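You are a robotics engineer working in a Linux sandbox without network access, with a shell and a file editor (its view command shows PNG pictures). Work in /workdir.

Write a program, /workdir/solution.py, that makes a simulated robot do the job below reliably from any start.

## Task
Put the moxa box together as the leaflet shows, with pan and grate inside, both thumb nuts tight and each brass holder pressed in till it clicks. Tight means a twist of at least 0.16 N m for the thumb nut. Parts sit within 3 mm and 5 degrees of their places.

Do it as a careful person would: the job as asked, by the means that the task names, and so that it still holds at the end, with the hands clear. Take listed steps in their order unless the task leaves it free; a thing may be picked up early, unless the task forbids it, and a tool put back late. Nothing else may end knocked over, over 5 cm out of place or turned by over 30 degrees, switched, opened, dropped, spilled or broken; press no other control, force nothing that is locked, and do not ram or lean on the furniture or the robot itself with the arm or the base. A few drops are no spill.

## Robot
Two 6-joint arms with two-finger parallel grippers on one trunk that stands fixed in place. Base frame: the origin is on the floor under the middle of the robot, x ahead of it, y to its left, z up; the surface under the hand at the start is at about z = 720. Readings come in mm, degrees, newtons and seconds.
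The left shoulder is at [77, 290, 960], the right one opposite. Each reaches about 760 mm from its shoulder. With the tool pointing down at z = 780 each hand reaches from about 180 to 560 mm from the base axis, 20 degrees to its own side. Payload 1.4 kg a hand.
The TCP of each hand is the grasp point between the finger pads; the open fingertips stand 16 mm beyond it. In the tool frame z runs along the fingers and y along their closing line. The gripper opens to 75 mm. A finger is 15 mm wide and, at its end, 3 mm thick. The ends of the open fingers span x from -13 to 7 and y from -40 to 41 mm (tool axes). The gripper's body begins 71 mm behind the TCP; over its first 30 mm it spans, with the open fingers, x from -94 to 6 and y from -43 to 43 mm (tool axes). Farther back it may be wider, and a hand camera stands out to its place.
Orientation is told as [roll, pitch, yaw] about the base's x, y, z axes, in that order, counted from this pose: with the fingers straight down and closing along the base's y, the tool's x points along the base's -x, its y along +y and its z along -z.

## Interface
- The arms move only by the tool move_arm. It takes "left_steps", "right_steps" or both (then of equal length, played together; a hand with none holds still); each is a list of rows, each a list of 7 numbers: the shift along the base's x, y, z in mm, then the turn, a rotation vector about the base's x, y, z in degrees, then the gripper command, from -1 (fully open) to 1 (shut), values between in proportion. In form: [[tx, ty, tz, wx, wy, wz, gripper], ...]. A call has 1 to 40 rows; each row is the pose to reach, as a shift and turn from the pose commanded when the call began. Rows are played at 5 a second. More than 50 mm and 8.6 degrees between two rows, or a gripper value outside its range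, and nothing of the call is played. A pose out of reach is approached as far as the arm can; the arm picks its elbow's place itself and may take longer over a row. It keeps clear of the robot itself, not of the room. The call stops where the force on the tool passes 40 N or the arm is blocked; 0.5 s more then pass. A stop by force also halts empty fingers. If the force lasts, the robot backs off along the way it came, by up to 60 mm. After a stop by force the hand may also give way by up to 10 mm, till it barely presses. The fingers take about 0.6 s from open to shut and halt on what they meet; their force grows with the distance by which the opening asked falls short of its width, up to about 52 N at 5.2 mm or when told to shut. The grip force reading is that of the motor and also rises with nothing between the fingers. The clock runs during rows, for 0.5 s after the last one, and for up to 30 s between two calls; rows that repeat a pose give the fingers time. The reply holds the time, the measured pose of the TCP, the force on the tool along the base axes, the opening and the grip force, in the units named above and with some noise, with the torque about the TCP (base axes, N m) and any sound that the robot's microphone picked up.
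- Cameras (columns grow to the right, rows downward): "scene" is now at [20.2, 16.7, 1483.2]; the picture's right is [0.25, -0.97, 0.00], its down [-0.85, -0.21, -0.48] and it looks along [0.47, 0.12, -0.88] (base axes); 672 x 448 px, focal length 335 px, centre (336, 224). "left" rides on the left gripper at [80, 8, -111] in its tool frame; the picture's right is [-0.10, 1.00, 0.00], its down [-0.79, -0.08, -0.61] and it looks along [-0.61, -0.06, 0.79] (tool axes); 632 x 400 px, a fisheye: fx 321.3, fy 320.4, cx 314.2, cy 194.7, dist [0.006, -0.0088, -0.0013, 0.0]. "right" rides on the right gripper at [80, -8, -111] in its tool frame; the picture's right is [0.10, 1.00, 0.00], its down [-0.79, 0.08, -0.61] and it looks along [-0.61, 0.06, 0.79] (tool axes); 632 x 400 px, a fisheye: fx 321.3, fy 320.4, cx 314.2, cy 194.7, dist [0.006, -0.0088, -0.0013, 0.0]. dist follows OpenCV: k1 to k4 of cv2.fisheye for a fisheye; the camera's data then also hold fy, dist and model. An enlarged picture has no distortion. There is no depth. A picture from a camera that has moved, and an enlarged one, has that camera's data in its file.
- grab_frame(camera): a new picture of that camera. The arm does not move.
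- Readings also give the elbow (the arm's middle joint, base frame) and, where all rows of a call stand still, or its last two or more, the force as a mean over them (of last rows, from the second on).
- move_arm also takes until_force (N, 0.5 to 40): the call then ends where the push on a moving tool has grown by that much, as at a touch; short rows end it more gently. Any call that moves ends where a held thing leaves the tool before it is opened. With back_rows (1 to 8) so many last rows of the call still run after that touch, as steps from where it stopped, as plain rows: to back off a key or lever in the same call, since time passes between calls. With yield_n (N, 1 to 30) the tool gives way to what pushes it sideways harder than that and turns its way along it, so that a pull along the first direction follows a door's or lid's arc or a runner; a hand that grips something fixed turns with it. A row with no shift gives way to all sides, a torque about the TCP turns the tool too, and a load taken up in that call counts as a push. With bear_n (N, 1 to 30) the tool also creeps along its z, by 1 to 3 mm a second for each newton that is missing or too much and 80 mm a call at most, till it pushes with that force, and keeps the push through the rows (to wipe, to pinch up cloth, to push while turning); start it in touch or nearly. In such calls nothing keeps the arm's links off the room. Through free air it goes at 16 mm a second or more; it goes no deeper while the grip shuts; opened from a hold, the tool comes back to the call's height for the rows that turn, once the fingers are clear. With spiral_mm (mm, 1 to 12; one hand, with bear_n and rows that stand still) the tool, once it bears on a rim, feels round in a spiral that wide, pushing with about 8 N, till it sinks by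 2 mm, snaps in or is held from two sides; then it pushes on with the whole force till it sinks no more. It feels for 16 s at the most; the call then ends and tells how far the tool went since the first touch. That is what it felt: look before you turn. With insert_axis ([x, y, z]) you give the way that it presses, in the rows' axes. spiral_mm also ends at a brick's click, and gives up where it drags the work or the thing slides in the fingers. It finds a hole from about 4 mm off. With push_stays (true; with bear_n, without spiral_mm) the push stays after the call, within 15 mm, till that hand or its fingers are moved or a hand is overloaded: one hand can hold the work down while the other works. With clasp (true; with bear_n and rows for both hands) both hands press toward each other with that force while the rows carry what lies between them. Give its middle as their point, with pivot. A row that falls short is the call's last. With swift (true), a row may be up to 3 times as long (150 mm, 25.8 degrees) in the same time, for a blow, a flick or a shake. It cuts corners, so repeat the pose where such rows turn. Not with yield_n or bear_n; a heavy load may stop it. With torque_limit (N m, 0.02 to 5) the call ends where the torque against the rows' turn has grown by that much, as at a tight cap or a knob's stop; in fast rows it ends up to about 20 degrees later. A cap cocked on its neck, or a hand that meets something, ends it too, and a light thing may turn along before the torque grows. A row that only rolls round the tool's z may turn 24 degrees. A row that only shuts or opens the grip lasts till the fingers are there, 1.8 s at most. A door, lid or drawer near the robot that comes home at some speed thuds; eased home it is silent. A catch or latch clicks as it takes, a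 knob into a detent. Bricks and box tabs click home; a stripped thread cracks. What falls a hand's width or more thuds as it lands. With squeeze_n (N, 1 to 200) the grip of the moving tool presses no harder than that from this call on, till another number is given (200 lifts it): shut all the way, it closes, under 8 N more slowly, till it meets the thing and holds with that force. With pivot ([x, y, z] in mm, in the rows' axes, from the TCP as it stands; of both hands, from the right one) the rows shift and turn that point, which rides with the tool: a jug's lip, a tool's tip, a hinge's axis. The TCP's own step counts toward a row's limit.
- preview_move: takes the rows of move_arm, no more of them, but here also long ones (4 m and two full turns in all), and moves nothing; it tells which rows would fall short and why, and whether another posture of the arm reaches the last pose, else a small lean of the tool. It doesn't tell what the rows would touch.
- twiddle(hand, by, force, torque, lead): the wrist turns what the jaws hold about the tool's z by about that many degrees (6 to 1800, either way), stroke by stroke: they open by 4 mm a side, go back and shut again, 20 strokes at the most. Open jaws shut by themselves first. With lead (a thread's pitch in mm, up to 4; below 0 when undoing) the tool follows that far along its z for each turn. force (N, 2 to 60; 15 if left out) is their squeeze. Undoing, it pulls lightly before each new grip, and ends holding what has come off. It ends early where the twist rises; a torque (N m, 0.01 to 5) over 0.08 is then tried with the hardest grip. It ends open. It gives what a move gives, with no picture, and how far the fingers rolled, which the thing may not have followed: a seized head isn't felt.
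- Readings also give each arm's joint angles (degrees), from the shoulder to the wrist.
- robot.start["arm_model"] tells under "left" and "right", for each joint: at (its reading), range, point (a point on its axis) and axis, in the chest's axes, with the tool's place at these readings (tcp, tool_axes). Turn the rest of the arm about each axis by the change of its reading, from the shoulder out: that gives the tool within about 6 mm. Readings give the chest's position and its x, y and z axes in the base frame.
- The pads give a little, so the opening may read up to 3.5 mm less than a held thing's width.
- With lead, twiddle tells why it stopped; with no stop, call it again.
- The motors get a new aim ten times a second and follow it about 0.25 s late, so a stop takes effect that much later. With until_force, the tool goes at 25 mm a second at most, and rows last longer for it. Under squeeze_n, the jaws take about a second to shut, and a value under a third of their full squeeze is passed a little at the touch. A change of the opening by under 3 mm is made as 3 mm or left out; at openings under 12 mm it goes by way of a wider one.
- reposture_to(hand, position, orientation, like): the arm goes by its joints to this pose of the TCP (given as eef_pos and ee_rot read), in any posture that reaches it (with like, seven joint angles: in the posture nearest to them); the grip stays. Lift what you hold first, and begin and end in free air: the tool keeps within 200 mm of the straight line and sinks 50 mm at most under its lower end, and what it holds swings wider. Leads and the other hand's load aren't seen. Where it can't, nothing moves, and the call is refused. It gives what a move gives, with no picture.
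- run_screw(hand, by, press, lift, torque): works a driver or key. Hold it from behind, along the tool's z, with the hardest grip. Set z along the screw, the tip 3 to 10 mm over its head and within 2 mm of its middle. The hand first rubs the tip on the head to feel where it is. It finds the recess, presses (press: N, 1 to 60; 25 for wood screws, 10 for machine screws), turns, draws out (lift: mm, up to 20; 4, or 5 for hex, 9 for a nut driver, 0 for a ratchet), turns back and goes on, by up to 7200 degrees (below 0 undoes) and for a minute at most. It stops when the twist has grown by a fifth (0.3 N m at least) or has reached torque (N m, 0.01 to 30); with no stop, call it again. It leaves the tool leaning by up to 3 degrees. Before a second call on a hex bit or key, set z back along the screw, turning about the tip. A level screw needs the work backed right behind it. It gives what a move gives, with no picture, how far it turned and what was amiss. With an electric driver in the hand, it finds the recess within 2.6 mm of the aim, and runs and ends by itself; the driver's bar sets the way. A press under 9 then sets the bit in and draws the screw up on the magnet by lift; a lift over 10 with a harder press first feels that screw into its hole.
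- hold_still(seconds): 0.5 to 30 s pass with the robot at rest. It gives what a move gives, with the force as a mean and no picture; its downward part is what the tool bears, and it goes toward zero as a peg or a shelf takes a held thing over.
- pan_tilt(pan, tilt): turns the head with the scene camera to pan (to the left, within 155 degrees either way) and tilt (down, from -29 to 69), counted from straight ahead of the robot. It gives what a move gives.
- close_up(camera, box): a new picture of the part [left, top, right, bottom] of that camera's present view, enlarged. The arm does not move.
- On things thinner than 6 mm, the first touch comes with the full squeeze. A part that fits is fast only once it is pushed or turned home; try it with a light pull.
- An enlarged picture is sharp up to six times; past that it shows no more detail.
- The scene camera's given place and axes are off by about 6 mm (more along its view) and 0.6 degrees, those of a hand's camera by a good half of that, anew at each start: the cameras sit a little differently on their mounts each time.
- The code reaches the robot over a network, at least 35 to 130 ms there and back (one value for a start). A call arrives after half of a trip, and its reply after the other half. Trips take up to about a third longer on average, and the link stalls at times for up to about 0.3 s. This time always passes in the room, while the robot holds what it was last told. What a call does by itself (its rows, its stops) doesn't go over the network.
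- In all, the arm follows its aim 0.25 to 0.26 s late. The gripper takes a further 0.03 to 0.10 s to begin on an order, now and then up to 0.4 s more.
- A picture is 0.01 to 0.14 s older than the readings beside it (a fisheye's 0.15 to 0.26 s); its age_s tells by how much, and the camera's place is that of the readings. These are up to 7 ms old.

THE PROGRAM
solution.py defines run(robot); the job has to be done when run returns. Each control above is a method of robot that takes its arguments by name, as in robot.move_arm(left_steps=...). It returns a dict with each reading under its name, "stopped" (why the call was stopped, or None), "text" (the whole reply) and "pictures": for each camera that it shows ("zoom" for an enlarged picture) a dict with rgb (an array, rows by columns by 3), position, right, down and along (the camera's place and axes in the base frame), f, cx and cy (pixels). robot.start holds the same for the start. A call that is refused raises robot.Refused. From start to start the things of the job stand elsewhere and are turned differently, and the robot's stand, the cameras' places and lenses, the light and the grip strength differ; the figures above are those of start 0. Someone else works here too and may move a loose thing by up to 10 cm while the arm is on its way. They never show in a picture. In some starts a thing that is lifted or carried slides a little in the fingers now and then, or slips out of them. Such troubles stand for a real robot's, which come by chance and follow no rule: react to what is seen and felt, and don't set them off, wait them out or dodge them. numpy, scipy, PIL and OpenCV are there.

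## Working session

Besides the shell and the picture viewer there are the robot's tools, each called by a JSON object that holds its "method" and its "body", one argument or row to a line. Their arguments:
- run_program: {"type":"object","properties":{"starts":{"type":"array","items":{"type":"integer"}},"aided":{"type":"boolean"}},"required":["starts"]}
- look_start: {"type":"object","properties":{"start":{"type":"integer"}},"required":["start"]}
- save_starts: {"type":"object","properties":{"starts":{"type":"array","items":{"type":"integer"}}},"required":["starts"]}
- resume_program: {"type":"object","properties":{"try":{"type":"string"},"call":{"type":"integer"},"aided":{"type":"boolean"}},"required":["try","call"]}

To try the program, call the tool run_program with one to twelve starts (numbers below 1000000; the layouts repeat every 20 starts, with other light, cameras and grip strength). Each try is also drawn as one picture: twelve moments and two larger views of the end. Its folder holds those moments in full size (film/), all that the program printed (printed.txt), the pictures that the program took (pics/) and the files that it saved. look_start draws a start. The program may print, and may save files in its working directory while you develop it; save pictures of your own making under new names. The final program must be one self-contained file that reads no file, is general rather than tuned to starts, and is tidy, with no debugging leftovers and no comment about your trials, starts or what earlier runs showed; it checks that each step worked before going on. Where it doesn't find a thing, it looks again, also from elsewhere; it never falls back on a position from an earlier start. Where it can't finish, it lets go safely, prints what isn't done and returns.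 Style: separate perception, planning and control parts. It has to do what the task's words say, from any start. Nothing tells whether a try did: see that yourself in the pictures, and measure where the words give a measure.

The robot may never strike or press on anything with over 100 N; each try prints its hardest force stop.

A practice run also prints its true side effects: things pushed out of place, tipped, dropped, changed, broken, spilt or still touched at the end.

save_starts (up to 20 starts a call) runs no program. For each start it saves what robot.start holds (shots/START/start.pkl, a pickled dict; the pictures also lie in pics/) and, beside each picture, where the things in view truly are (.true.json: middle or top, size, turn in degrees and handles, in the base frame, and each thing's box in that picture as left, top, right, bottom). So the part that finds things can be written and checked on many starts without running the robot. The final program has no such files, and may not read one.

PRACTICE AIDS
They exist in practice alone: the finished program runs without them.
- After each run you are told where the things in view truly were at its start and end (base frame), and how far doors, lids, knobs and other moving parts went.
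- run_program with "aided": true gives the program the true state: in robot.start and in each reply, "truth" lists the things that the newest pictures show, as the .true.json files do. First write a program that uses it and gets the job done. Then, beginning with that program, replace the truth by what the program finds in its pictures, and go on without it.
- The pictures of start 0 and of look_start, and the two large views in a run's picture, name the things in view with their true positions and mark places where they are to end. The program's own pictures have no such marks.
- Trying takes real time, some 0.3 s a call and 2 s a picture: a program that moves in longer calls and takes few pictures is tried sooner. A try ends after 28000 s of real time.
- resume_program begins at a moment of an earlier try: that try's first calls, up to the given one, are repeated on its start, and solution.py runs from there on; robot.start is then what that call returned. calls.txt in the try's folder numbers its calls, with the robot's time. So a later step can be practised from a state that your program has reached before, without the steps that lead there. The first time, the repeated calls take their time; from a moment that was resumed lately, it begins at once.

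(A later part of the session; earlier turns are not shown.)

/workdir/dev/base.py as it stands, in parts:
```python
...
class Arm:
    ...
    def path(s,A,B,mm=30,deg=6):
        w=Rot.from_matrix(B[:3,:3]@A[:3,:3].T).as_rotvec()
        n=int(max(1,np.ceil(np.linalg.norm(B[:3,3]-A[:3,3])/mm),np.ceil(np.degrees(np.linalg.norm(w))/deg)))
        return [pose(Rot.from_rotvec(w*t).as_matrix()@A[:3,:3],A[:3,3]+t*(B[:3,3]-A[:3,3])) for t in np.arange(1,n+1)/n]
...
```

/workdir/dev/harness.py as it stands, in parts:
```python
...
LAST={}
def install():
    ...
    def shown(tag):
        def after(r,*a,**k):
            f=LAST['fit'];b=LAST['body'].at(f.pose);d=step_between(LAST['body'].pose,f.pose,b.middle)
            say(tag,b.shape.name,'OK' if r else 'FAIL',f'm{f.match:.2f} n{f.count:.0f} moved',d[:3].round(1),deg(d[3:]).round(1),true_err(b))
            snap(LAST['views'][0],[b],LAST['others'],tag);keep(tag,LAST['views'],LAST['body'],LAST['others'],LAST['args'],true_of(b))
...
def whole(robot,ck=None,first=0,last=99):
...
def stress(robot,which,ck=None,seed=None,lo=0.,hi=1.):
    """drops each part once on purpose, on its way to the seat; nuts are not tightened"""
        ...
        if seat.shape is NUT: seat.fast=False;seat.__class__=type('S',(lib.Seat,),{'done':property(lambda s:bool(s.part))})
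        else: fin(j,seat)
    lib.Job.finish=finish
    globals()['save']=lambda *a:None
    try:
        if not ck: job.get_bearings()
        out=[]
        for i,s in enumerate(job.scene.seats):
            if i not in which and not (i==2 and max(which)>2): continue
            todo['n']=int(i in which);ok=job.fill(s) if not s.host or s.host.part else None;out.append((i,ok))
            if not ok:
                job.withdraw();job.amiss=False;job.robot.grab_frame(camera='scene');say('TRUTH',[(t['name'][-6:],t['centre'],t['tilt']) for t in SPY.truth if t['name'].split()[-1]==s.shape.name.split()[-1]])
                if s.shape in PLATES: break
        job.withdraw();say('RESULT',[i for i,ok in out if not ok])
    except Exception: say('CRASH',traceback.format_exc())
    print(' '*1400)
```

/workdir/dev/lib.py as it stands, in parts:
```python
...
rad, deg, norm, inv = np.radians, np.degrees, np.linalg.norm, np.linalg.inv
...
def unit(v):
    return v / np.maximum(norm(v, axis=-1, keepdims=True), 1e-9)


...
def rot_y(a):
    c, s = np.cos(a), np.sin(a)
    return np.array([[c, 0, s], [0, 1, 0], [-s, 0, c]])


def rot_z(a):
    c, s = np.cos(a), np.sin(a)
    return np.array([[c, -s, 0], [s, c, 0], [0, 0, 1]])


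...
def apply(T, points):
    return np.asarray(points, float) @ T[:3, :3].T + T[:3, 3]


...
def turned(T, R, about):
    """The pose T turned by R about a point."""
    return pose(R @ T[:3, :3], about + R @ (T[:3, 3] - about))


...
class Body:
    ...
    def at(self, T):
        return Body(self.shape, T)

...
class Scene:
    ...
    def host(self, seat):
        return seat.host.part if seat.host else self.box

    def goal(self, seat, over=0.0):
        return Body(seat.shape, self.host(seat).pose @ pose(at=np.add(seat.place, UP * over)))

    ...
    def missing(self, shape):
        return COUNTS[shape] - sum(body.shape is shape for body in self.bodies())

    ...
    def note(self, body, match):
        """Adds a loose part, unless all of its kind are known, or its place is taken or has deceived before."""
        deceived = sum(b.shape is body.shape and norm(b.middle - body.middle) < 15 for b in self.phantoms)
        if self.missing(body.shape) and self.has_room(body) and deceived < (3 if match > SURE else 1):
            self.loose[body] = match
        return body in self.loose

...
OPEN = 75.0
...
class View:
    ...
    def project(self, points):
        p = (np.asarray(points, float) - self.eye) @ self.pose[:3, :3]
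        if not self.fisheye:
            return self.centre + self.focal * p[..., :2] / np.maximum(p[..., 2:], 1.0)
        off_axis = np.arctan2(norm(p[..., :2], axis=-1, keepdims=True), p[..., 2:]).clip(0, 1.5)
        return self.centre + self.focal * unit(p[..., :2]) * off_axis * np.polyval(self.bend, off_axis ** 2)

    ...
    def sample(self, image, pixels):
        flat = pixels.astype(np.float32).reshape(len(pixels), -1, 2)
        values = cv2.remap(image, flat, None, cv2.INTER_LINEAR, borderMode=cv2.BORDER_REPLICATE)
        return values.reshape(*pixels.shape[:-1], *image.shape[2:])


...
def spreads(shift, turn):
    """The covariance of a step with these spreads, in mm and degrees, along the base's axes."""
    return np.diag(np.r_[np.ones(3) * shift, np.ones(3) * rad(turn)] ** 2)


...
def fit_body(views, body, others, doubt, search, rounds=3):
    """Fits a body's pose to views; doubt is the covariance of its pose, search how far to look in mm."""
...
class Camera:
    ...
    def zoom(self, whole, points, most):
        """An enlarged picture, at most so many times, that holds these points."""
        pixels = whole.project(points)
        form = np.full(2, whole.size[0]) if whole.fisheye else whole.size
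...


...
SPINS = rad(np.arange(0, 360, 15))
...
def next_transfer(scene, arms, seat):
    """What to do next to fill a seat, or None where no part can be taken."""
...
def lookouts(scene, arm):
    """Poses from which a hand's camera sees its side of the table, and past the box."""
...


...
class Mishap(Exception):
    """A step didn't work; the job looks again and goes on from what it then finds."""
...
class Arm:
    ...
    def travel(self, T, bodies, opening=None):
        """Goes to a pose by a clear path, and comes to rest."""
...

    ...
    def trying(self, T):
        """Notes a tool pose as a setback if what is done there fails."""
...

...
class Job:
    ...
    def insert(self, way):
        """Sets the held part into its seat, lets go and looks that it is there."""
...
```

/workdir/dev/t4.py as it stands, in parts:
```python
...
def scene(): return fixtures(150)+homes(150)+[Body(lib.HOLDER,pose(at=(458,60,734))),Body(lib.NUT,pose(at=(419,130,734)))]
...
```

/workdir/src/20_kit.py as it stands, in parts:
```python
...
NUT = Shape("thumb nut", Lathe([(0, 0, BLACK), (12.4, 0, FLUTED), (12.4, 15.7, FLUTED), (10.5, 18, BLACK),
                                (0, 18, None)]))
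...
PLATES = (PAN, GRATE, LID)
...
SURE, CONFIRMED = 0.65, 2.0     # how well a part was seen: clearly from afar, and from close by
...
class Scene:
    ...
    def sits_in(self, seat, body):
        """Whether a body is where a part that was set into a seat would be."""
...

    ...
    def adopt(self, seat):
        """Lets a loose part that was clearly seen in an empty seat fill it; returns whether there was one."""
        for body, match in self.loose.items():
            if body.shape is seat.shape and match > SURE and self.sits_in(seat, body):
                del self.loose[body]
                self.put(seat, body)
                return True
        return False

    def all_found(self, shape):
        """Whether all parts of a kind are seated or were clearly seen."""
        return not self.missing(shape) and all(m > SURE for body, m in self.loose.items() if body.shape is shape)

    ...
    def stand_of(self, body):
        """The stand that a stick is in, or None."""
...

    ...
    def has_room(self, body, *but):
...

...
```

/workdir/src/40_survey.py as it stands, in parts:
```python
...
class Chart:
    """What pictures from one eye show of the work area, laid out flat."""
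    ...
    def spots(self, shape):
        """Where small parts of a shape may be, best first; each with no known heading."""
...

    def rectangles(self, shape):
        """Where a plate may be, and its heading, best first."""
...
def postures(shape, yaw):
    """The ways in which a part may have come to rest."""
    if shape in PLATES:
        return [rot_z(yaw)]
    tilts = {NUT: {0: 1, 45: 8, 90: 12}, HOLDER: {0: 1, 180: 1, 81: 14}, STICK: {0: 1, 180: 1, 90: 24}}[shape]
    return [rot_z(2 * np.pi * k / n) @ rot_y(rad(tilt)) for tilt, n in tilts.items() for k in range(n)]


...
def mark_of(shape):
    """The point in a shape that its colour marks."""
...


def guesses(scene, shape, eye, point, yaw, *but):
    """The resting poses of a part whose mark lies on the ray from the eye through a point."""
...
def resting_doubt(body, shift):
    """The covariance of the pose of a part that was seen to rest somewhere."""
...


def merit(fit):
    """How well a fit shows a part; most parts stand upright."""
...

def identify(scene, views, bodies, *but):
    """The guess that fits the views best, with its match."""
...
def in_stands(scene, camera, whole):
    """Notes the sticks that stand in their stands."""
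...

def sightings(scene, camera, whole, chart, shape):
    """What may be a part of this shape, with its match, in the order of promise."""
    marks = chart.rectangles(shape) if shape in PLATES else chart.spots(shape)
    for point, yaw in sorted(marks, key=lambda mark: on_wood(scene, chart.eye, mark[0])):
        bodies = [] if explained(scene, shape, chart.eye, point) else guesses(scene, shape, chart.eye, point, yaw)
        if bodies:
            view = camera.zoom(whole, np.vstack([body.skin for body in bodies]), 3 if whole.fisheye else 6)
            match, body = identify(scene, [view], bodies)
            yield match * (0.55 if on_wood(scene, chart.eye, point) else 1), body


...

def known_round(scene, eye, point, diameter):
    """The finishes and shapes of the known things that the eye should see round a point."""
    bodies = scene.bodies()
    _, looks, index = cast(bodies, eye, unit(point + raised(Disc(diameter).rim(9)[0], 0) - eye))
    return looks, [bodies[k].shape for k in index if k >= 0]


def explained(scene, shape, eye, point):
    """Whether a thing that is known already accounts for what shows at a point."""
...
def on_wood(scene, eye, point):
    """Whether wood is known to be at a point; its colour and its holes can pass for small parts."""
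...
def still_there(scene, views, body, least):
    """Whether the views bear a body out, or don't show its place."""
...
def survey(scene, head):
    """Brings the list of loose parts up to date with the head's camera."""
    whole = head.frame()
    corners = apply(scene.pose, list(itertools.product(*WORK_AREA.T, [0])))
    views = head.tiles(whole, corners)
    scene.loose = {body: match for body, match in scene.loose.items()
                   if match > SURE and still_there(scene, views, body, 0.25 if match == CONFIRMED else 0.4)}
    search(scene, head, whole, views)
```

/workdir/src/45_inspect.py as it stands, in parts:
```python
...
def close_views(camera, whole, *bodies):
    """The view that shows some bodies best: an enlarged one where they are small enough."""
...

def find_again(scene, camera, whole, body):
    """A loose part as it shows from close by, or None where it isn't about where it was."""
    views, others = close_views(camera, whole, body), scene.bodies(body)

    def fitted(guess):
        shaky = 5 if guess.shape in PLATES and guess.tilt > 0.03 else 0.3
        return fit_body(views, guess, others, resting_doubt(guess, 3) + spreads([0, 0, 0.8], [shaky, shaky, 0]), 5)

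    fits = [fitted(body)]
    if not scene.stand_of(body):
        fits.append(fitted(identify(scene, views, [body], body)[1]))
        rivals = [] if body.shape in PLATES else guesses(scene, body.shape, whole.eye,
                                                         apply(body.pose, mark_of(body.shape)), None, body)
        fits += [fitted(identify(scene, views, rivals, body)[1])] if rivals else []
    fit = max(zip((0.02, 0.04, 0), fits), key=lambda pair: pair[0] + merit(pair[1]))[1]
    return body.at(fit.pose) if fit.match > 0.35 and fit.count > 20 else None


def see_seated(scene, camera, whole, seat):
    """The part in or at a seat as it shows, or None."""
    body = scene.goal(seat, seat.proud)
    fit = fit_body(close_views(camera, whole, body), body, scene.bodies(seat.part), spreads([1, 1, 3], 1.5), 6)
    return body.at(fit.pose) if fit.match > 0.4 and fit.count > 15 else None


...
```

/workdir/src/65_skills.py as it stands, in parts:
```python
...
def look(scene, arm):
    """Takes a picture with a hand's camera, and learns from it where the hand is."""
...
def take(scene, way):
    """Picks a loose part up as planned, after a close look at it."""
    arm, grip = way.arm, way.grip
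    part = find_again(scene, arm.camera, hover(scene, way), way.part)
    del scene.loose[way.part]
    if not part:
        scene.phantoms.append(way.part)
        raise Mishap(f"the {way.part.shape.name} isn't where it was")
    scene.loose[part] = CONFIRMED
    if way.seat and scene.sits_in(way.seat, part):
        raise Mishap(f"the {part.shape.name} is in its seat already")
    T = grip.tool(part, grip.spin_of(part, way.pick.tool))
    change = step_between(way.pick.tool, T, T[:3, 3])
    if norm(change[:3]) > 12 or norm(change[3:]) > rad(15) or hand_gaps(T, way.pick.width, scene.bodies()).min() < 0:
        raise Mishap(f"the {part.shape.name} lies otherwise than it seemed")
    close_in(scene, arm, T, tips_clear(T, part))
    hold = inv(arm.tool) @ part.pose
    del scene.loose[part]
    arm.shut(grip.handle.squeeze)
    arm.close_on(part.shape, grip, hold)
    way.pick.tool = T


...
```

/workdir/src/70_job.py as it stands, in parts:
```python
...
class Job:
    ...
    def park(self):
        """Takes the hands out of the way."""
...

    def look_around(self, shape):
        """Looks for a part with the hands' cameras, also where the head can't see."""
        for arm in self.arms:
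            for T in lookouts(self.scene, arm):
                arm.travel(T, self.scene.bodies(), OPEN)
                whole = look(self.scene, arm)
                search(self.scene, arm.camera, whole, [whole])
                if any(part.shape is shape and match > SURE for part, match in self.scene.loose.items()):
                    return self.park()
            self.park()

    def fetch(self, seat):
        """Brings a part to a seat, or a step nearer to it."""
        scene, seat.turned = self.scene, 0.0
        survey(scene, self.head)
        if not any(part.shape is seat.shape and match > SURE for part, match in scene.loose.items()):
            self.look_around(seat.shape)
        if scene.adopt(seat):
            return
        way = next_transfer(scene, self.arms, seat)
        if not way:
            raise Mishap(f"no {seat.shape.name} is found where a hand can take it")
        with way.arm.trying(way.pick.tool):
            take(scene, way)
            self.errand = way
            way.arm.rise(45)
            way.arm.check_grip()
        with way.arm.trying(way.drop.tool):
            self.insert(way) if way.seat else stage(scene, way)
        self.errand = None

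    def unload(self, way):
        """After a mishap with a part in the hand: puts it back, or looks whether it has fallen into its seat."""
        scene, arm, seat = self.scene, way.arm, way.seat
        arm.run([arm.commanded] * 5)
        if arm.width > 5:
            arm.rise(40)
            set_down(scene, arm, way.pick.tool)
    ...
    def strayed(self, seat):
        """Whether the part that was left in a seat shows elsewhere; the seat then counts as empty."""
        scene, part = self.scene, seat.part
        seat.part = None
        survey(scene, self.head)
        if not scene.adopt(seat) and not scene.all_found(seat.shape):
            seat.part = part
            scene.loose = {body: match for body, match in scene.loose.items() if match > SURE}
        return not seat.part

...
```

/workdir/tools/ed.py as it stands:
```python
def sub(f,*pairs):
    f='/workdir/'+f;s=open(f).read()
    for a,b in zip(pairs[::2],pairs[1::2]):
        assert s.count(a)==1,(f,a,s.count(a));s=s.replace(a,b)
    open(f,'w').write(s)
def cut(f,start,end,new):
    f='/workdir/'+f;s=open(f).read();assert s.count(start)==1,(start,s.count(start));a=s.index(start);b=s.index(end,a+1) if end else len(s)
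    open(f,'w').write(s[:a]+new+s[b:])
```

```bash
cd /workdir && python3 - <<'E'
import sys; sys.path.insert(0,'tools')
from ed import *
f='src/40_survey.py'
sub(f,'''{NUT: {0: 1, 45: 8, 90: 12}, HOLDER''','''{NUT: {0: 1, 45: 8, 90: 12}, HOLDER''')
cut(f,'def sightings(','def known_round(','''def in_holes(scene, camera, whole):
    """What may be a holder that has fallen into one of the lid's holes, with its match."""
    for seat in scene.seats:
        if seat.shape is HOLDER and scene.host(seat) and not seat.part:
            upright = scene.goal(seat, seat.proud)
            askew = [upright.at(turned(scene.goal(seat, 9.5).pose, rot_z(spin) @ rot_y(rad(tilt)),
                                       scene.goal(seat, 9.5).middle)) for tilt in (18, 36) for spin in SPINS[::3]]
            views = [camera.zoom(whole, np.vstack([body.skin for body in askew]), 3 if whole.fisheye else 6)]
            fit = max((fit_body(views, body, scene.bodies(), spreads(2.5, 8), 6) for body in (upright, *askew)),
                      key=merit)
            yield merit(fit), upright.at(fit.pose)


def sightings(scene, camera, whole, chart, shape):
    """What may be a part of this shape, with its match, in the order of promise."""
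    marks = chart.rectangles(shape) if shape in PLATES else chart.spots(shape)
    for wooden in (False, True):
        if wooden and shape is HOLDER:
            yield from in_holes(scene, camera, whole)
        for point, yaw in (mark for mark in marks if on_wood(scene, chart.eye, mark[0]) == wooden):
            bodies = [] if explained(scene, shape, chart.eye, point) else guesses(scene, shape, chart.eye, point, yaw)
            if bodies:
                view = camera.zoom(whole, np.vstack([body.skin for body in bodies]), 3 if whole.fisheye else 6)
                match, body = identify(scene, [view], bodies)
                yield match * (0.55 if wooden else 1), body


def search(scene, camera, whole, views):
    """Looks in the views for all parts whose place isn't known for sure, and notes those that it finds."""
    earlier = [(match, body) for body, match in scene.loose.items() if match < SURE]
    scene.forget(body for _, body in earlier)
    in_stands(scene, camera, whole)
    wanted = [shape for shape in (LID, GRATE, PAN, HOLDER, NUT, STICK) if scene.missing(shape)]
    chart = Chart(views, scene) if wanted else None
    for shape in wanted:
        doubtful = []
        for match, body in sightings(scene, camera, whole, chart, shape):
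            if match < SURE or not scene.note(body, match):
                doubtful.append((match, body))
            if not scene.missing(shape) or len(doubtful) > 9:
                break
        for match, body in sorted(doubtful + earlier, key=lambda pair: -pair[0]):
            if match > 0.3 and body.shape is shape:
                scene.note(body, match)


''')
E
grep -n "in_stands" -A9 src/40_survey.py | head -12; grep -h "survey" runs/027*/printed.txt | cut -d' ' -f3- | sort | uniq -c | sort -rn | head -50 | cut -c1-200
```

```text
171:def in_stands(scene, camera, whole):
172-    """Notes the sticks that stand in their stands."""
173-    for stand in scene.stands:
174-        stick = Body(STICK, stand.pose)
175-        if scene.missing(STICK) and all(body.distance(stick.middle) > 3 for body in scene.loose):
176-            fit = fit_body([camera.zoom(whole, stick.skin, 6)], stick, scene.bodies(), spreads([1, 1, 0.5], 2), 4)
177-            if fit.match > 0.4 and fit.count > 15:
178-                scene.note(stick.at(fit.pose), fit.match)
179-
180-
--
212:    in_stands(scene, camera, whole)
     13 survey 13 []
     12 survey 0 []
      9 survey 4 []
      9 survey 3 []
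      9 survey 2 []
      9 survey 1 []
      8 survey 9 []
      8 survey 5 []
      8 survey 10 []
      6 survey 8 []
      6 survey 7 []
      6 survey 6 []
      6 survey 12 []
      6 survey 11 []
      2 survey 13 ['lder[337. -53.]t1:0.58', 'lder[316.  15.]t1:0.57']
      1 survey 9 ['lder[339.  89.]t1:0.63']
      1 survey 9 ['lder[337. -53.]t1:0.59', 'lder[316.  15.]t1:0.58']
      1 survey 9 ['lder[ 536. -249.]t47:0.50']
      1 survey 8 ['lder[339.  89.]t1:0.61']
      1 survey 8 ['lder[337. -53.]t1:0.59', 'lder[316.  15.]t1:0.58']
      1 survey 8 ['lder[ 536. -249.]t45:0.47']
      1 survey 7 ['lder[339.  89.]t1:0.62']
      1 survey 7 ['lder[337. -53.]t1:0.58', 'lder[316.  15.]t1:0.58']
      1 survey 7 ['lder[ 536. -249.]t46:0.50']
      1 survey 7 ['lder[ 536. -249.]t45:0.48']
      1 survey 6 ['lder[339.  89.]t1:0.62']
      1 survey 6 ['lder[339.  89.]t0:0.63']
      1 survey 6 ['lder[337. -53.]t1:0.58', 'lder[316.  15.]t1:0.57']
      1 survey 6 ['lder[ 536. -249.]t47:0.48']
      1 survey 6 ['lder[ 536. -249.]t45:0.47']
      1 survey 5 ['lder[339.  89.]t1:0.63']
      1 survey 5 ['lder[337. -53.]t1:0.59']
      1 survey 5 ['lder[ 536. -249.]t79:0.48']
      1 survey 13 ['lder[339.  89.]t1:0.64']
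      1 survey 13 ['lder[339.  89.]t1:0.63']
      1 survey 13 ['lder[ 536. -250.]t45:0.49']
      1 survey 13 ['lder[ 536. -249.]t46:0.51']
      1 survey 13 ['lder[ 318. -109.]t176:0.44']
      1 survey 13 ['lder[ 318. -109.]t176:0.43']
      1 survey 12 ['lder[339.  89.]t1:0.64']
      1 survey 12 ['lder[337. -53.]t1:0.57', 'lder[316.  15.]t1:0.57']
      1 survey 12 ['lder[ 536. -249.]t47:0.51']
      1 survey 12 ['lder[ 318. -109.]t176:0.44']
      1 survey 11 ['lder[339.  89.]t1:0.63']
      1 survey 11 ['lder[337. -53.]t1:0.58', 'lder[316.  15.]t1:0.57']
      1 survey 11 ['lder[ 536. -249.]t45:0.50']
      1 survey 11 ['lder[ 318. -109.]t176:0.45']
      1 survey 10 ['lder[339.  89.]t1:0.63']
      1 survey 10 ['lder[337. -53.]t1:0.58', 'lder[316.  15.]t1:0.57']
      1 survey 10 ['lder[ 536. -250.]t45:0.50']
```

```bash
cd /workdir && python3 - <<'E'
import sys; sys.path.insert(0,'tools')
from ed import *
f='src/40_survey.py'
sub(f,'''            upright = scene.goal(seat, seat.proud)
            askew = [upright.at(turned(scene.goal(seat, 9.5).pose, rot_z(spin) @ rot_y(rad(tilt)),
                                       scene.goal(seat, 9.5).middle)) for tilt in (18, 36) for spin in SPINS[::3]]
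''','''            upright, caught = scene.goal(seat, seat.proud), scene.goal(seat, 9.5)
            askew = [caught.at(turned(caught.pose, rot_z(rad(azimuth)) @ rot_y(rad(tilt)), caught.middle))
                     for tilt in (18, 36) for azimuth in range(0, 360, 45)]
''','''    scene.forget(body for _, body in earlier)
''','''    scene.forget_doubtful()
''','''    scene.loose = {body: match for body, match in scene.loose.items()
                   if match > SURE and still_there(scene, views, body, 0.25 if match == CONFIRMED else 0.4)}
''','''    scene.forget_doubtful()
    scene.loose = {body: match for body, match in scene.loose.items()
                   if still_there(scene, views, body, 0.25 if match == CONFIRMED else 0.4)}
''')
sub('src/20_kit.py','''    def all_found(self, shape):''','''    def surely_loose(self, shape):
        return {body for body, match in self.loose.items() if body.shape is shape and match > SURE}

    def forget_doubtful(self):
        self.loose = {body: match for body, match in self.loose.items() if match > SURE}

    def dismiss(self, body):
        """Takes a loose part for a mistake."""
        del self.loose[body]
        self.phantoms.append(body)

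    def all_found(self, shape):''','''        for body, match in self.loose.items():
            if body.shape is seat.shape and match > SURE and self.sits_in(seat, body):''','''        for body in self.surely_loose(seat.shape):
            if self.sits_in(seat, body):''')
sub('src/65_skills.py','''    del scene.loose[way.part]
    if not part:
        scene.phantoms.append(way.part)
        raise Mishap(f"the {way.part.shape.name} isn't where it was")
''','''    if not part:
        scene.dismiss(way.part)
        raise Mishap(f"the {way.part.shape.name} isn't where it was")
    del scene.loose[way.part]
''')
f='src/70_job.py'
cut(f,'    def look_around(','        with way.arm.trying(way.pick.tool):\n            take','''    def look_around(self, shape):
        """Looks for one more part with the hands' cameras, also where the head can't see."""
        known = self.scene.surely_loose(shape)
        for arm in self.arms:
            for T in lookouts(self.scene, arm):
                arm.travel(T, self.scene.bodies(), OPEN)
                whole = look(self.scene, arm)
                search(self.scene, arm.camera, whole, [whole])
                if self.scene.surely_loose(shape) - known:
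                    return self.park()
            self.park()

    def plan(self, seat):
        """Looks, and returns the next transfer for a seat; or None where a part turns out to be in it."""
        scene = self.scene
        survey(scene, self.head)
        if scene.adopt(seat):
            return None
        way = next_transfer(scene, self.arms, seat) if scene.surely_loose(seat.shape) else None
        if not way and not scene.all_found(seat.shape):
            self.look_around(seat.shape)
            if scene.adopt(seat):
                return None
            way = next_transfer(scene, self.arms, seat)
        if not way:
            for part in [part for part in scene.loose if part.shape is seat.shape]:
                scene.dismiss(part)
            raise Mishap(f"no {seat.shape.name} is found where a hand can take it")
        return way

    def fetch(self, seat):
        """Brings a part to a seat, or a step nearer to it."""
        scene, seat.turned = self.scene, 0.0
        way = self.plan(seat)
        if not way:
            return
''')
sub(f,'''            scene.loose = {body: match for body, match in scene.loose.items() if match > SURE}
''','''            scene.forget_doubtful()
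''')
f='src/45_inspect.py'
cut(f,'def find_again(','def see_seated(','''def wrong_end(view, nut):
    """Whether a nut's hole shows at the end that is taken for its top, or is missing at the other."""
    facing = unit(view.eye - nut.middle) @ nut.axis
    grid = np.stack(np.meshgrid(*[np.arange(-7, 7.1, 0.5)] * 2), -1)
    face = apply(nut.pose, np.dstack([grid, np.full(grid.shape[:2], NUT.height * (facing > 0))]))
    bright, r = cv2.GaussianBlur(view.sample(view.tones, view.project(face))[..., 0], (0, 0), 2), norm(grid, axis=-1)
    holed = bright[r < 4].min() < 0.6 * np.median(bright[(r > 4.5) & (r < 7)])
    return abs(facing) > 0.3 and holed == (facing > 0)


def find_again(scene, camera, whole, body):
    """A loose part as it shows from close by, or None where it isn't about where it was."""
    views, others = close_views(camera, whole, body), scene.bodies(body)

    def fitted(guess):
        shaky = 5 if guess.shape in PLATES and guess.tilt > 0.03 else 0.3
        return fit_body(views, guess, others, resting_doubt(guess, 3) + spreads([0, 0, 0.8], [shaky, shaky, 0]), 5)

    fits = [fitted(body)]
    if not scene.stand_of(body):
        fits.append(fitted(identify(scene, views, [body], body)[1]))
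        rivals = [] if body.shape in PLATES else guesses(scene, body.shape, whole.eye,
                                                         apply(body.pose, mark_of(body.shape)), None, body)
        fits += [fitted(identify(scene, views, rivals, body)[1])] if rivals else []
    fit = max(zip((0.02, 0.04, 0), fits), key=lambda pair: pair[0] + merit(pair[1]))[1]
    if fit.match < 0.45 or fit.count < 20 or not scene.has_room(body.at(fit.pose), body):
        return None
    if body.shape is NUT and wrong_end(views[0], body.at(fit.pose)):
        fit = fitted(body.at(fit.pose).flipped)
    return body.at(fit.pose)


''')
E
python3 tools/build.py; grep -h "find .* OK" runs/02[5-9]*/printed.txt | awk '{for(i=1;i<=NF;i++) if ($i ~ /^m[01]\.[0-9]+$/) print substr($i,2), $4,$5}' | sort -n | head -30
```

```text
0.06 thumb nut
0.56 thumb nut
0.62 brass holder
0.63 moxa stick
0.64 brass holder
0.65 thumb nut
0.66 moxa stick
0.66 thumb nut
0.66 thumb nut
0.67 brass holder
0.67 thumb nut
0.68 thumb nut
0.70 brass holder
0.70 thumb nut
0.71 moxa stick
0.72 moxa stick
0.72 pan OK
0.73 brass holder
0.73 moxa stick
0.73 thumb nut
0.74 brass holder
0.74 brass holder
0.74 thumb nut
0.74 thumb nut
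0.74 thumb nut
0.75 brass holder
0.75 moxa stick
0.75 moxa stick
0.75 thumb nut
0.76 brass holder
```

```bash
cd /workdir && python3 - <<'E'
import sys; sys.path.insert(0,'tools')
from ed import *
sub('dev/harness.py','''            f=LAST['fit'];b=LAST['body'].at(f.pose)''','''            if tag=='find' and r: LAST['fit']=lib.fit_body.orig(LAST['views'],r,LAST['others'],spreads(.05,.05),1,1);LAST['body']=a[3]
            f=LAST['fit'];b=LAST['body'].at(f.pose)''','''            if i not in which and not (i==2 and max(which)>2): continue''','''            if i not in which and not (i in (1,2) and max(which)>2): continue''')
E
cat > solution.py <<'E'
import sys; sys.path.insert(0,'/workdir/dev'); import harness as H
def run(robot):
    H.lib.TRIES=8
    near=int(abs(robot.start['left_eef_pos'][0])*10)%2
    H.stress(robot,range(3,13),lo=0.8*near)
E
```

```text
(no output)
```

{"method": "run_program", "body": {
  "starts": [5,7,9,15],
  "aided": true
}}

```text
start 5: the program ran to its end; ended at 2785 s after 1744 calls; force stops 1, the hardest at 42 N; side effects: none; picture: runs/030_start5/film.png
truly, at the start (base frame, mm): ash pan middle [388.0, 340.0, 743.0], turned -90.0 degrees; ember grate middle [393.0, 500.0, 743.0], turned -90.0 degrees; moxa box lid middle [543.0, 400.0, 752.0], turned -90.0 degrees; moxa stick middle [478.0, -55.0, 779.0], turned -90.0 degrees; moxa stick middle [478.0, -118.0, 779.0], turned -90.0 degrees; moxa stick middle [478.0, -181.0, 779.0], turned -90.0 degrees; moxa stick middle [478.0, -244.0, 779.0], turned -90.0 degrees; thumb nut middle [358.0, 112.0, 743.0], turned 59.0 degrees; thumb nut middle [307.0, 172.0, 729.0], turned 169.0 degrees; brass holder middle [534.0, -2.0, 750.0], turned -143.0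 degrees; brass holder middle [413.0, -185.0, 750.0], turned 102.0 degrees; brass holder middle [292.0, -103.0, 736.0], turned -165.0 degrees; brass holder middle [300.0, -281.0, 736.0], turned -2.0 degrees; moxa box work board middle [488.0, 150.0, 736.0], turned -90.0 degrees; moxa box middle [568.0, 150.0, 775.0], turned -90.0 degrees
truly, at the end (base frame, mm): ash pan middle [389.0, 340.0, 743.0], turned -90.0 degrees; ember grate middle [570.0, 152.0, 771.0], turned -90.0 degrees; moxa box lid middle [570.0, 151.0, 812.0], turned -90.0 degrees; moxa stick middle [491.0, -94.0, 743.0], turned 59.0 degrees; moxa stick middle [603.0, 112.0, 835.0], turned -67.0 degrees; moxa stick middle [603.0, 191.0, 835.0], turned -90.0 degrees; moxa stick middle [537.0, 191.0, 835.0], turned -40.0 degrees; thumb nut middle [569.0, 230.0, 819.0], turned 69.0 degrees; thumb nut middle [569.0, 72.0, 819.0], turned -125.0 degrees; brass holder middle [537.0, 191.0, 802.0], turned -164.0 degrees; brass holder middle [603.0, 111.0, 802.0], turned 144.0 degrees; brass holder middle [538.0, 115.0, 811.0], turned -62.0 degrees; brass holder middle [603.0, 191.0, 802.0], turned 98.0 degrees
t 179.4/180 yaw -74.2/-40.0
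[1730 t2761] settle [ 0.9  0.7 -0.3] [ 0.1 -0.4 -0. ] lag [ 0.2  0.3  0.1 -0.5 -0.2 -0.3]
[1731 t2763] lower short 25.1 [-0.9 -2.5]
[1733 t2765] pose True rest [-0.8 -0.6 -1. ] [-0.05  0.1  -0.06]
[1733 t2765] held moxa stick OK m0.66 n71 moved [ 0.1 -0.3  0. ] [ 0.1 -0.  -0.1] err[-0.4  0.1  0.4] tilt 179.6/179 yaw -74.5/-40.0
[1733 t2765] held moxa stick OK m0.65 n72 moved [ 0. -0.  0.] [ 0.1  0.  -0. ] err[-0.4  0.   0.4] tilt 179.6/179 yaw -74.5/-40.0
[1733 t2765] missed [0.7 2.7] next [ 0. -1.]
[1734 t2768] settle [0.3 0.4 1.4] [-0.  -0.2 -0. ] lag [ 0.1  0.3  0.1 -0.2 -0.2 -0.1]
[1737 t2774] lower short -1.2 [-1.3 -1.1]
[1741 t2779] pose True rest [-0.7 -0.5 -0.9] [-0.08  0.08 -0.03]
[1742 t2779] seated moxa stick OK m0.83 n106 moved [ 1.6  0.4 -1.2] [ 0.1 -0.3  0. ] err[-0.7 -0.5 -0.2] tilt 0.4/180 yaw -89.9/-40.0
[1743 t2785] FILLED moxa stick
[1744 t2785] TRUTH [(' stick', [491.0, -94.0, 743.0], 90), (' stick', [603.0, 112.0, 835.0], 0), (' stick', [603.0, 191.0, 835.0], 0), (' stick', [537.0, 191.0, 835.0], 180)]
[1744 t2785] RESULT [8, 10, 12]

start 7: the program ran to its end; ended at 2242 s after 1477 calls; force stops 0; side effects: none; picture: runs/030_start7/film.png
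truly, at the start (base frame, mm): ash pan middle [388.0, 340.0, 743.0], turned -90.0 degrees; ember grate middle [393.0, 500.0, 743.0], turned -90.0 degrees; moxa box lid middle [543.0, 400.0, 752.0], turned -90.0 degrees; moxa stick middle [478.0, -55.0, 779.0], turned -90.0 degrees; moxa stick middle [478.0, -118.0, 779.0], turned -90.0 degrees; moxa stick middle [478.0, -181.0, 779.0], turned -90.0 degrees; moxa stick middle [478.0, -244.0, 779.0], turned -90.0 degrees; thumb nut middle [434.0, 231.0, 743.0], turned 41.0 degrees; thumb nut middle [442.0, 137.0, 743.0], turned -157.0 degrees; brass holder middle [316.0, 12.0, 736.0], turned -19.0 degrees; brass holder middle [598.0, -147.0, 750.0], turned -51.0 degrees; brass holder middle [337.0, -56.0, 750.0], turned 37.0 degrees; brass holder middle [415.0, -242.0, 750.0], turned -62.0 degrees; moxa box work board middle [488.0, 150.0, 736.0], turned -90.0 degrees; moxa box middle [568.0, 150.0, 775.0], turned -90.0 degrees
truly, at the end (base frame, mm): ash pan middle [388.0, 340.0, 743.0], turned -90.0 degrees; moxa box lid middle [567.0, 149.0, 812.0], turned -90.0 degrees; moxa stick middle [600.0, 109.0, 835.0], turned -80.0 degrees; moxa stick middle [535.0, 109.0, 835.0], turned -135.0 degrees; moxa stick middle [600.0, 189.0, 835.0], turned -3.0 degrees; moxa stick middle [533.0, 189.0, 835.0], turned -34.0 degrees; thumb nut middle [568.0, 230.0, 819.0], turned 22.0 degrees; thumb nut middle [568.0, 72.0, 819.0], turned -121.0 degrees; brass holder middle [534.0, 189.0, 802.0], turned -9.0 degrees; brass holder middle [600.0, 189.0, 802.0], turned 31.0 degrees; brass holder middle [534.0, 109.0, 802.0], turned 99.0 degrees; brass holder middle [600.0, 109.0, 802.0], turned -8.0 degrees
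2192] PLAN l  stick [525. 114.] t89 g0.4 pick az-83 ln-45 c0.3+0.5 -> seat az-30 ln55 c0.0+0.5 bend102
[1458 t2198] pose True rest [ 0.8 -0.6 -0. ] [ 0.04  0.49 -0.16]
[1459 t2198] find moxa stick OK m0.91 n179 moved [-1.5 -1.4  1.7] [-0.1  0.5 -0.4] err[0.9 0.1 0.6] tilt 89.6/90 yaw -86.7/167.0
[1461 t2206] settle [ 0.3 -0.4  0.9] [-0.1  0.2  0.1] lag [ 0.2 -0.2  1.2 -0.7 -0.2 -0. ]
[1466 t2220] pose True rest [-0.8  0.2 -0.2] [ 0.02  0.01 -0.07]
[1466 t2220] held moxa stick OK m0.68 n76 moved [-1.2  0.6 -1. ] [0.1 0.  0.1] err[-0.1  0.5  0.1] tilt 179.0/179 yaw -148.7/-135.0
[1466 t2220] held moxa stick OK m0.68 n76 moved [-0. -0. -0.] [ 0. -0. -0.] err[-0.1  0.5  0.1] tilt 178.9/179 yaw -148.7/-135.0
[1468 t2227] settle [-0.4  0.1  0.8] [-0.1 -0.1 -0.1] lag [ 0.2  0.1  0.5 -0.3 -0.4 -0.1]
[1471 t2232] lower short -1.7 [-1.5  0.1]
[1475 t2237] pose True rest [-0.9  0.7 -0.2] [ 0.09  0.06 -0.05]
[1476 t2237] seated moxa stick OK m0.74 n169 moved [-0.8  0.9 -0.4] [ 0.2  0.2 -0. ] err[-0.7  1.9  0.6] tilt 0.2/180 yaw -90.0/-135.0
[1477 t2242] FILLED moxa stick
[1477 t2242] RESULT []

start 9: the program ran to its end; ended at 2377 s after 1797 calls; force stops 0; side effects: none; picture: runs/030_start9/film.png
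truly, at the start (base frame, mm): ash pan middle [388.0, 340.0, 743.0], turned -90.0 degrees; ember grate middle [393.0, 500.0, 743.0], turned -90.0 degrees; moxa box lid middle [543.0, 400.0, 752.0], turned -90.0 degrees; moxa stick middle [478.0, -55.0, 779.0], turned -90.0 degrees; moxa stick middle [478.0, -118.0, 779.0], turned -90.0 degrees; moxa stick middle [478.0, -181.0, 779.0], turned -90.0 degrees; moxa stick middle [478.0, -244.0, 779.0], turned -90.0 degrees; thumb nut middle [420.0, 239.0, 743.0], turned 2.0 degrees; thumb nut middle [443.0, 137.0, 743.0], turned 149.0 degrees; brass holder middle [383.0, -15.0, 750.0], turned 136.0 degrees; brass holder middle [455.0, 67.0, 750.0], turned 157.0 degrees; brass holder middle [341.0, -156.0, 750.0], turned 25.0 degrees; brass holder middle [426.0, -271.0, 750.0], turned -89.0 degrees
truly, at the end (base frame, mm): ash pan middle [388.0, 340.0, 743.0], turned -90.0 degrees; moxa box lid middle [569.0, 149.0, 812.0], turned -90.0 degrees; moxa stick middle [560.0, 118.0, 813.0], turned -140.0 degrees; moxa stick middle [602.0, 110.0, 835.0], turned -69.0 degrees; moxa stick middle [602.0, 189.0, 835.0], turned -57.0 degrees; moxa stick middle [536.0, 189.0, 835.0], turned -43.0 degrees; thumb nut middle [568.0, 229.0, 819.0], turned 0.0 degrees; thumb nut middle [567.0, 70.0, 819.0], turned 137.0 degrees; brass holder middle [602.0, 109.0, 802.0], turned 173.0 degrees; brass holder middle [602.0, 189.0, 802.0], turned 157.0 degrees; brass holder middle [536.0, 189.0, 802.0], turned 67.0 degrees; brass holder middle [536.0, 109.0, 802.0], turned 46.0 degrees
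0.01 -0.15  0.08]
[1711 t2323] pose True rest [-0.3  2.   0.5] [ 0.01 -0.3   0.12]
[1718 t2327] pose True rest [-0.2  1.2  1.1] [ 0.04 -0.03  0.13]
[1725 t2333] PLAN None
[1725 t2333] MISHAP no moxa stick is found where a hand can take it
[1738 t2333] survey 1 []
[1740 t2339] pose True rest [-0.7  0.6 -0.4] [ 0.03 -0.15  0.11]
[1746 t2342] pose True rest [-0.4  0.6 -0.2] [-0.04 -0.11  0.09]
[1753 t2346] pose True rest [-0.6  0.1 -0.2] [-0.12 -0.09 -0.  ]
[1759 t2349] pose True rest [ 0.5  0.7 -0.5] [ 0.03  0.04 -0.01]
[1767 t2358] pose True rest [ 0.3  0.3 -0.6] [-0.08 -0.09  0.02]
[1774 t2362] pose True rest [0.2 0.1 0.1] [ 0.   -0.12  0.06]
[1782 t2367] pose True rest [-0.2  1.3 -0.1] [-0.03 -0.28 -0.01]
[1789 t2371] pose True rest [-0.1  1.3  1.2] [0.06 0.07 0.12]
[1796 t2377] PLAN None
[1796 t2377] MISHAP no moxa stick is found where a hand can take it
[1796 t2377] GAVE UP moxa stick
[1797 t2377] TRUTH [(' stick', [560.0, 118.0, 813.0], 90), (' stick', [602.0, 110.0, 835.0], 0), (' stick', [602.0, 189.0, 835.0], 0), (' stick', [536.0, 189.0, 835.0], 0)]
[1797 t2377] RESULT [12]

start 15: the program ran to its end; ended at 1695 s after 1308 calls; force stops 0; side effects: none; picture: runs/030_start15/film.png
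truly, at the start (base frame, mm): ash pan middle [388.0, 340.0, 743.0], turned -90.0 degrees; ember grate middle [393.0, 500.0, 743.0], turned -90.0 degrees; moxa box lid middle [543.0, 400.0, 752.0], turned -90.0 degrees; moxa stick middle [478.0, -55.0, 779.0], turned -90.0 degrees; moxa stick middle [478.0, -118.0, 779.0], turned -90.0 degrees; moxa stick middle [478.0, -181.0, 779.0], turned -90.0 degrees; moxa stick middle [478.0, -244.0, 779.0], turned -90.0 degrees; thumb nut middle [431.0, 185.0, 743.0], turned 76.0 degrees; thumb nut middle [331.0, 204.0, 743.0], turned 55.0 degrees; brass holder middle [344.0, 62.0, 750.0], turned 38.0 degrees; brass holder middle [530.0, -215.0, 750.0], turned -68.0 degrees; brass holder middle [552.0, 12.0, 750.0], turned -85.0 degrees; brass holder middle [362.0, -253.0, 750.0], turned 155.0 degrees; moxa box work board middle [488.0, 150.0, 736.0], turned -90.0 degrees; moxa box middle [568.0, 150.0, 775.0], turned -90.0 degrees
truly, at the end (base frame, mm): ash pan middle [388.0, 340.0, 743.0], turned -90.0 degrees; moxa box lid middle [567.0, 151.0, 812.0], turned -90.0 degrees; moxa stick middle [534.0, 191.0, 835.0], turned 123.0 degrees; moxa stick middle [600.0, 111.0, 835.0], turned -71.0 degrees; moxa stick middle [565.0, 111.0, 813.0], turned -36.0 degrees; moxa stick middle [601.0, 191.0, 835.0], turned -13.0 degrees; thumb nut middle [568.0, 71.0, 819.0], turned 30.0 degrees; thumb nut middle [568.0, 229.0, 819.0], turned -41.0 degrees; brass holder middle [534.0, 191.0, 802.0], turned 53.0 degrees; brass holder middle [530.0, 110.0, 811.0], turned -26.0 degrees; brass holder middle [600.0, 111.0, 802.0], turned -134.0 degrees; brass holder middle [600.0, 191.0, 802.0], turned -127.0 degrees
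1642] pose True rest [-0.4  0.2  0.5] [0.04 0.1  0.17]
[1252 t1645] pose True rest [-0.  -0.5 -0.1] [-0.01  0.01  0.04]
[1259 t1650] pose True rest [ 0.8 -0.4  0.2] [-0.05 -0.08 -0.02]
[1266 t1653] pose True rest [ 0.2 -1.1  0.6] [ 0.05 -0.01 -0.15]
[1275 t1662] pose True rest [0.5 0.1 0. ] [-0.02  0.02 -0.07]
[1281 t1666] pose True rest [0.  0.2 0.2] [-0.04 -0.02  0.01]
[1288 t1670] pose True rest [ 0.7  0.4 -0.3] [ 0.05 -0.17  0.17]
[1294 t1672] pose True rest [ 0.7 -1.   0.7] [-0.02 -0.05  0.18]
[1300 t1678] PLAN r  stick [ 595. -103.] t88 g0.5 pick az138 ln-22 c1.1+0.6 -> seat az15 ln70 c0.2+0.5 bend77
[1302 t1684] pose True rest [-0.7 -1.  -0.7] [-0.06  0.39 -0.1 ]
[1303 t1684] find moxa stick FAIL m0.07 n243 moved [0.  0.1 0. ] [ 0. -0. -0.] err[  50.8 -198.1  -65. ] tilt 81.5/90 yaw -92.5/-36.0
[1303 t1684] MISHAP the moxa stick isn't where it was
[1303 t1684] GAVE UP moxa stick
[1308 t1695] TRUTH [(' stick', [534.0, 191.0, 835.0], 180), (' stick', [600.0, 111.0, 835.0], 0), (' stick', [565.0, 111.0, 813.0], 90), (' stick', [601.0, 191.0, 835.0], 0)]
[1308 t1695] RESULT [12]
```

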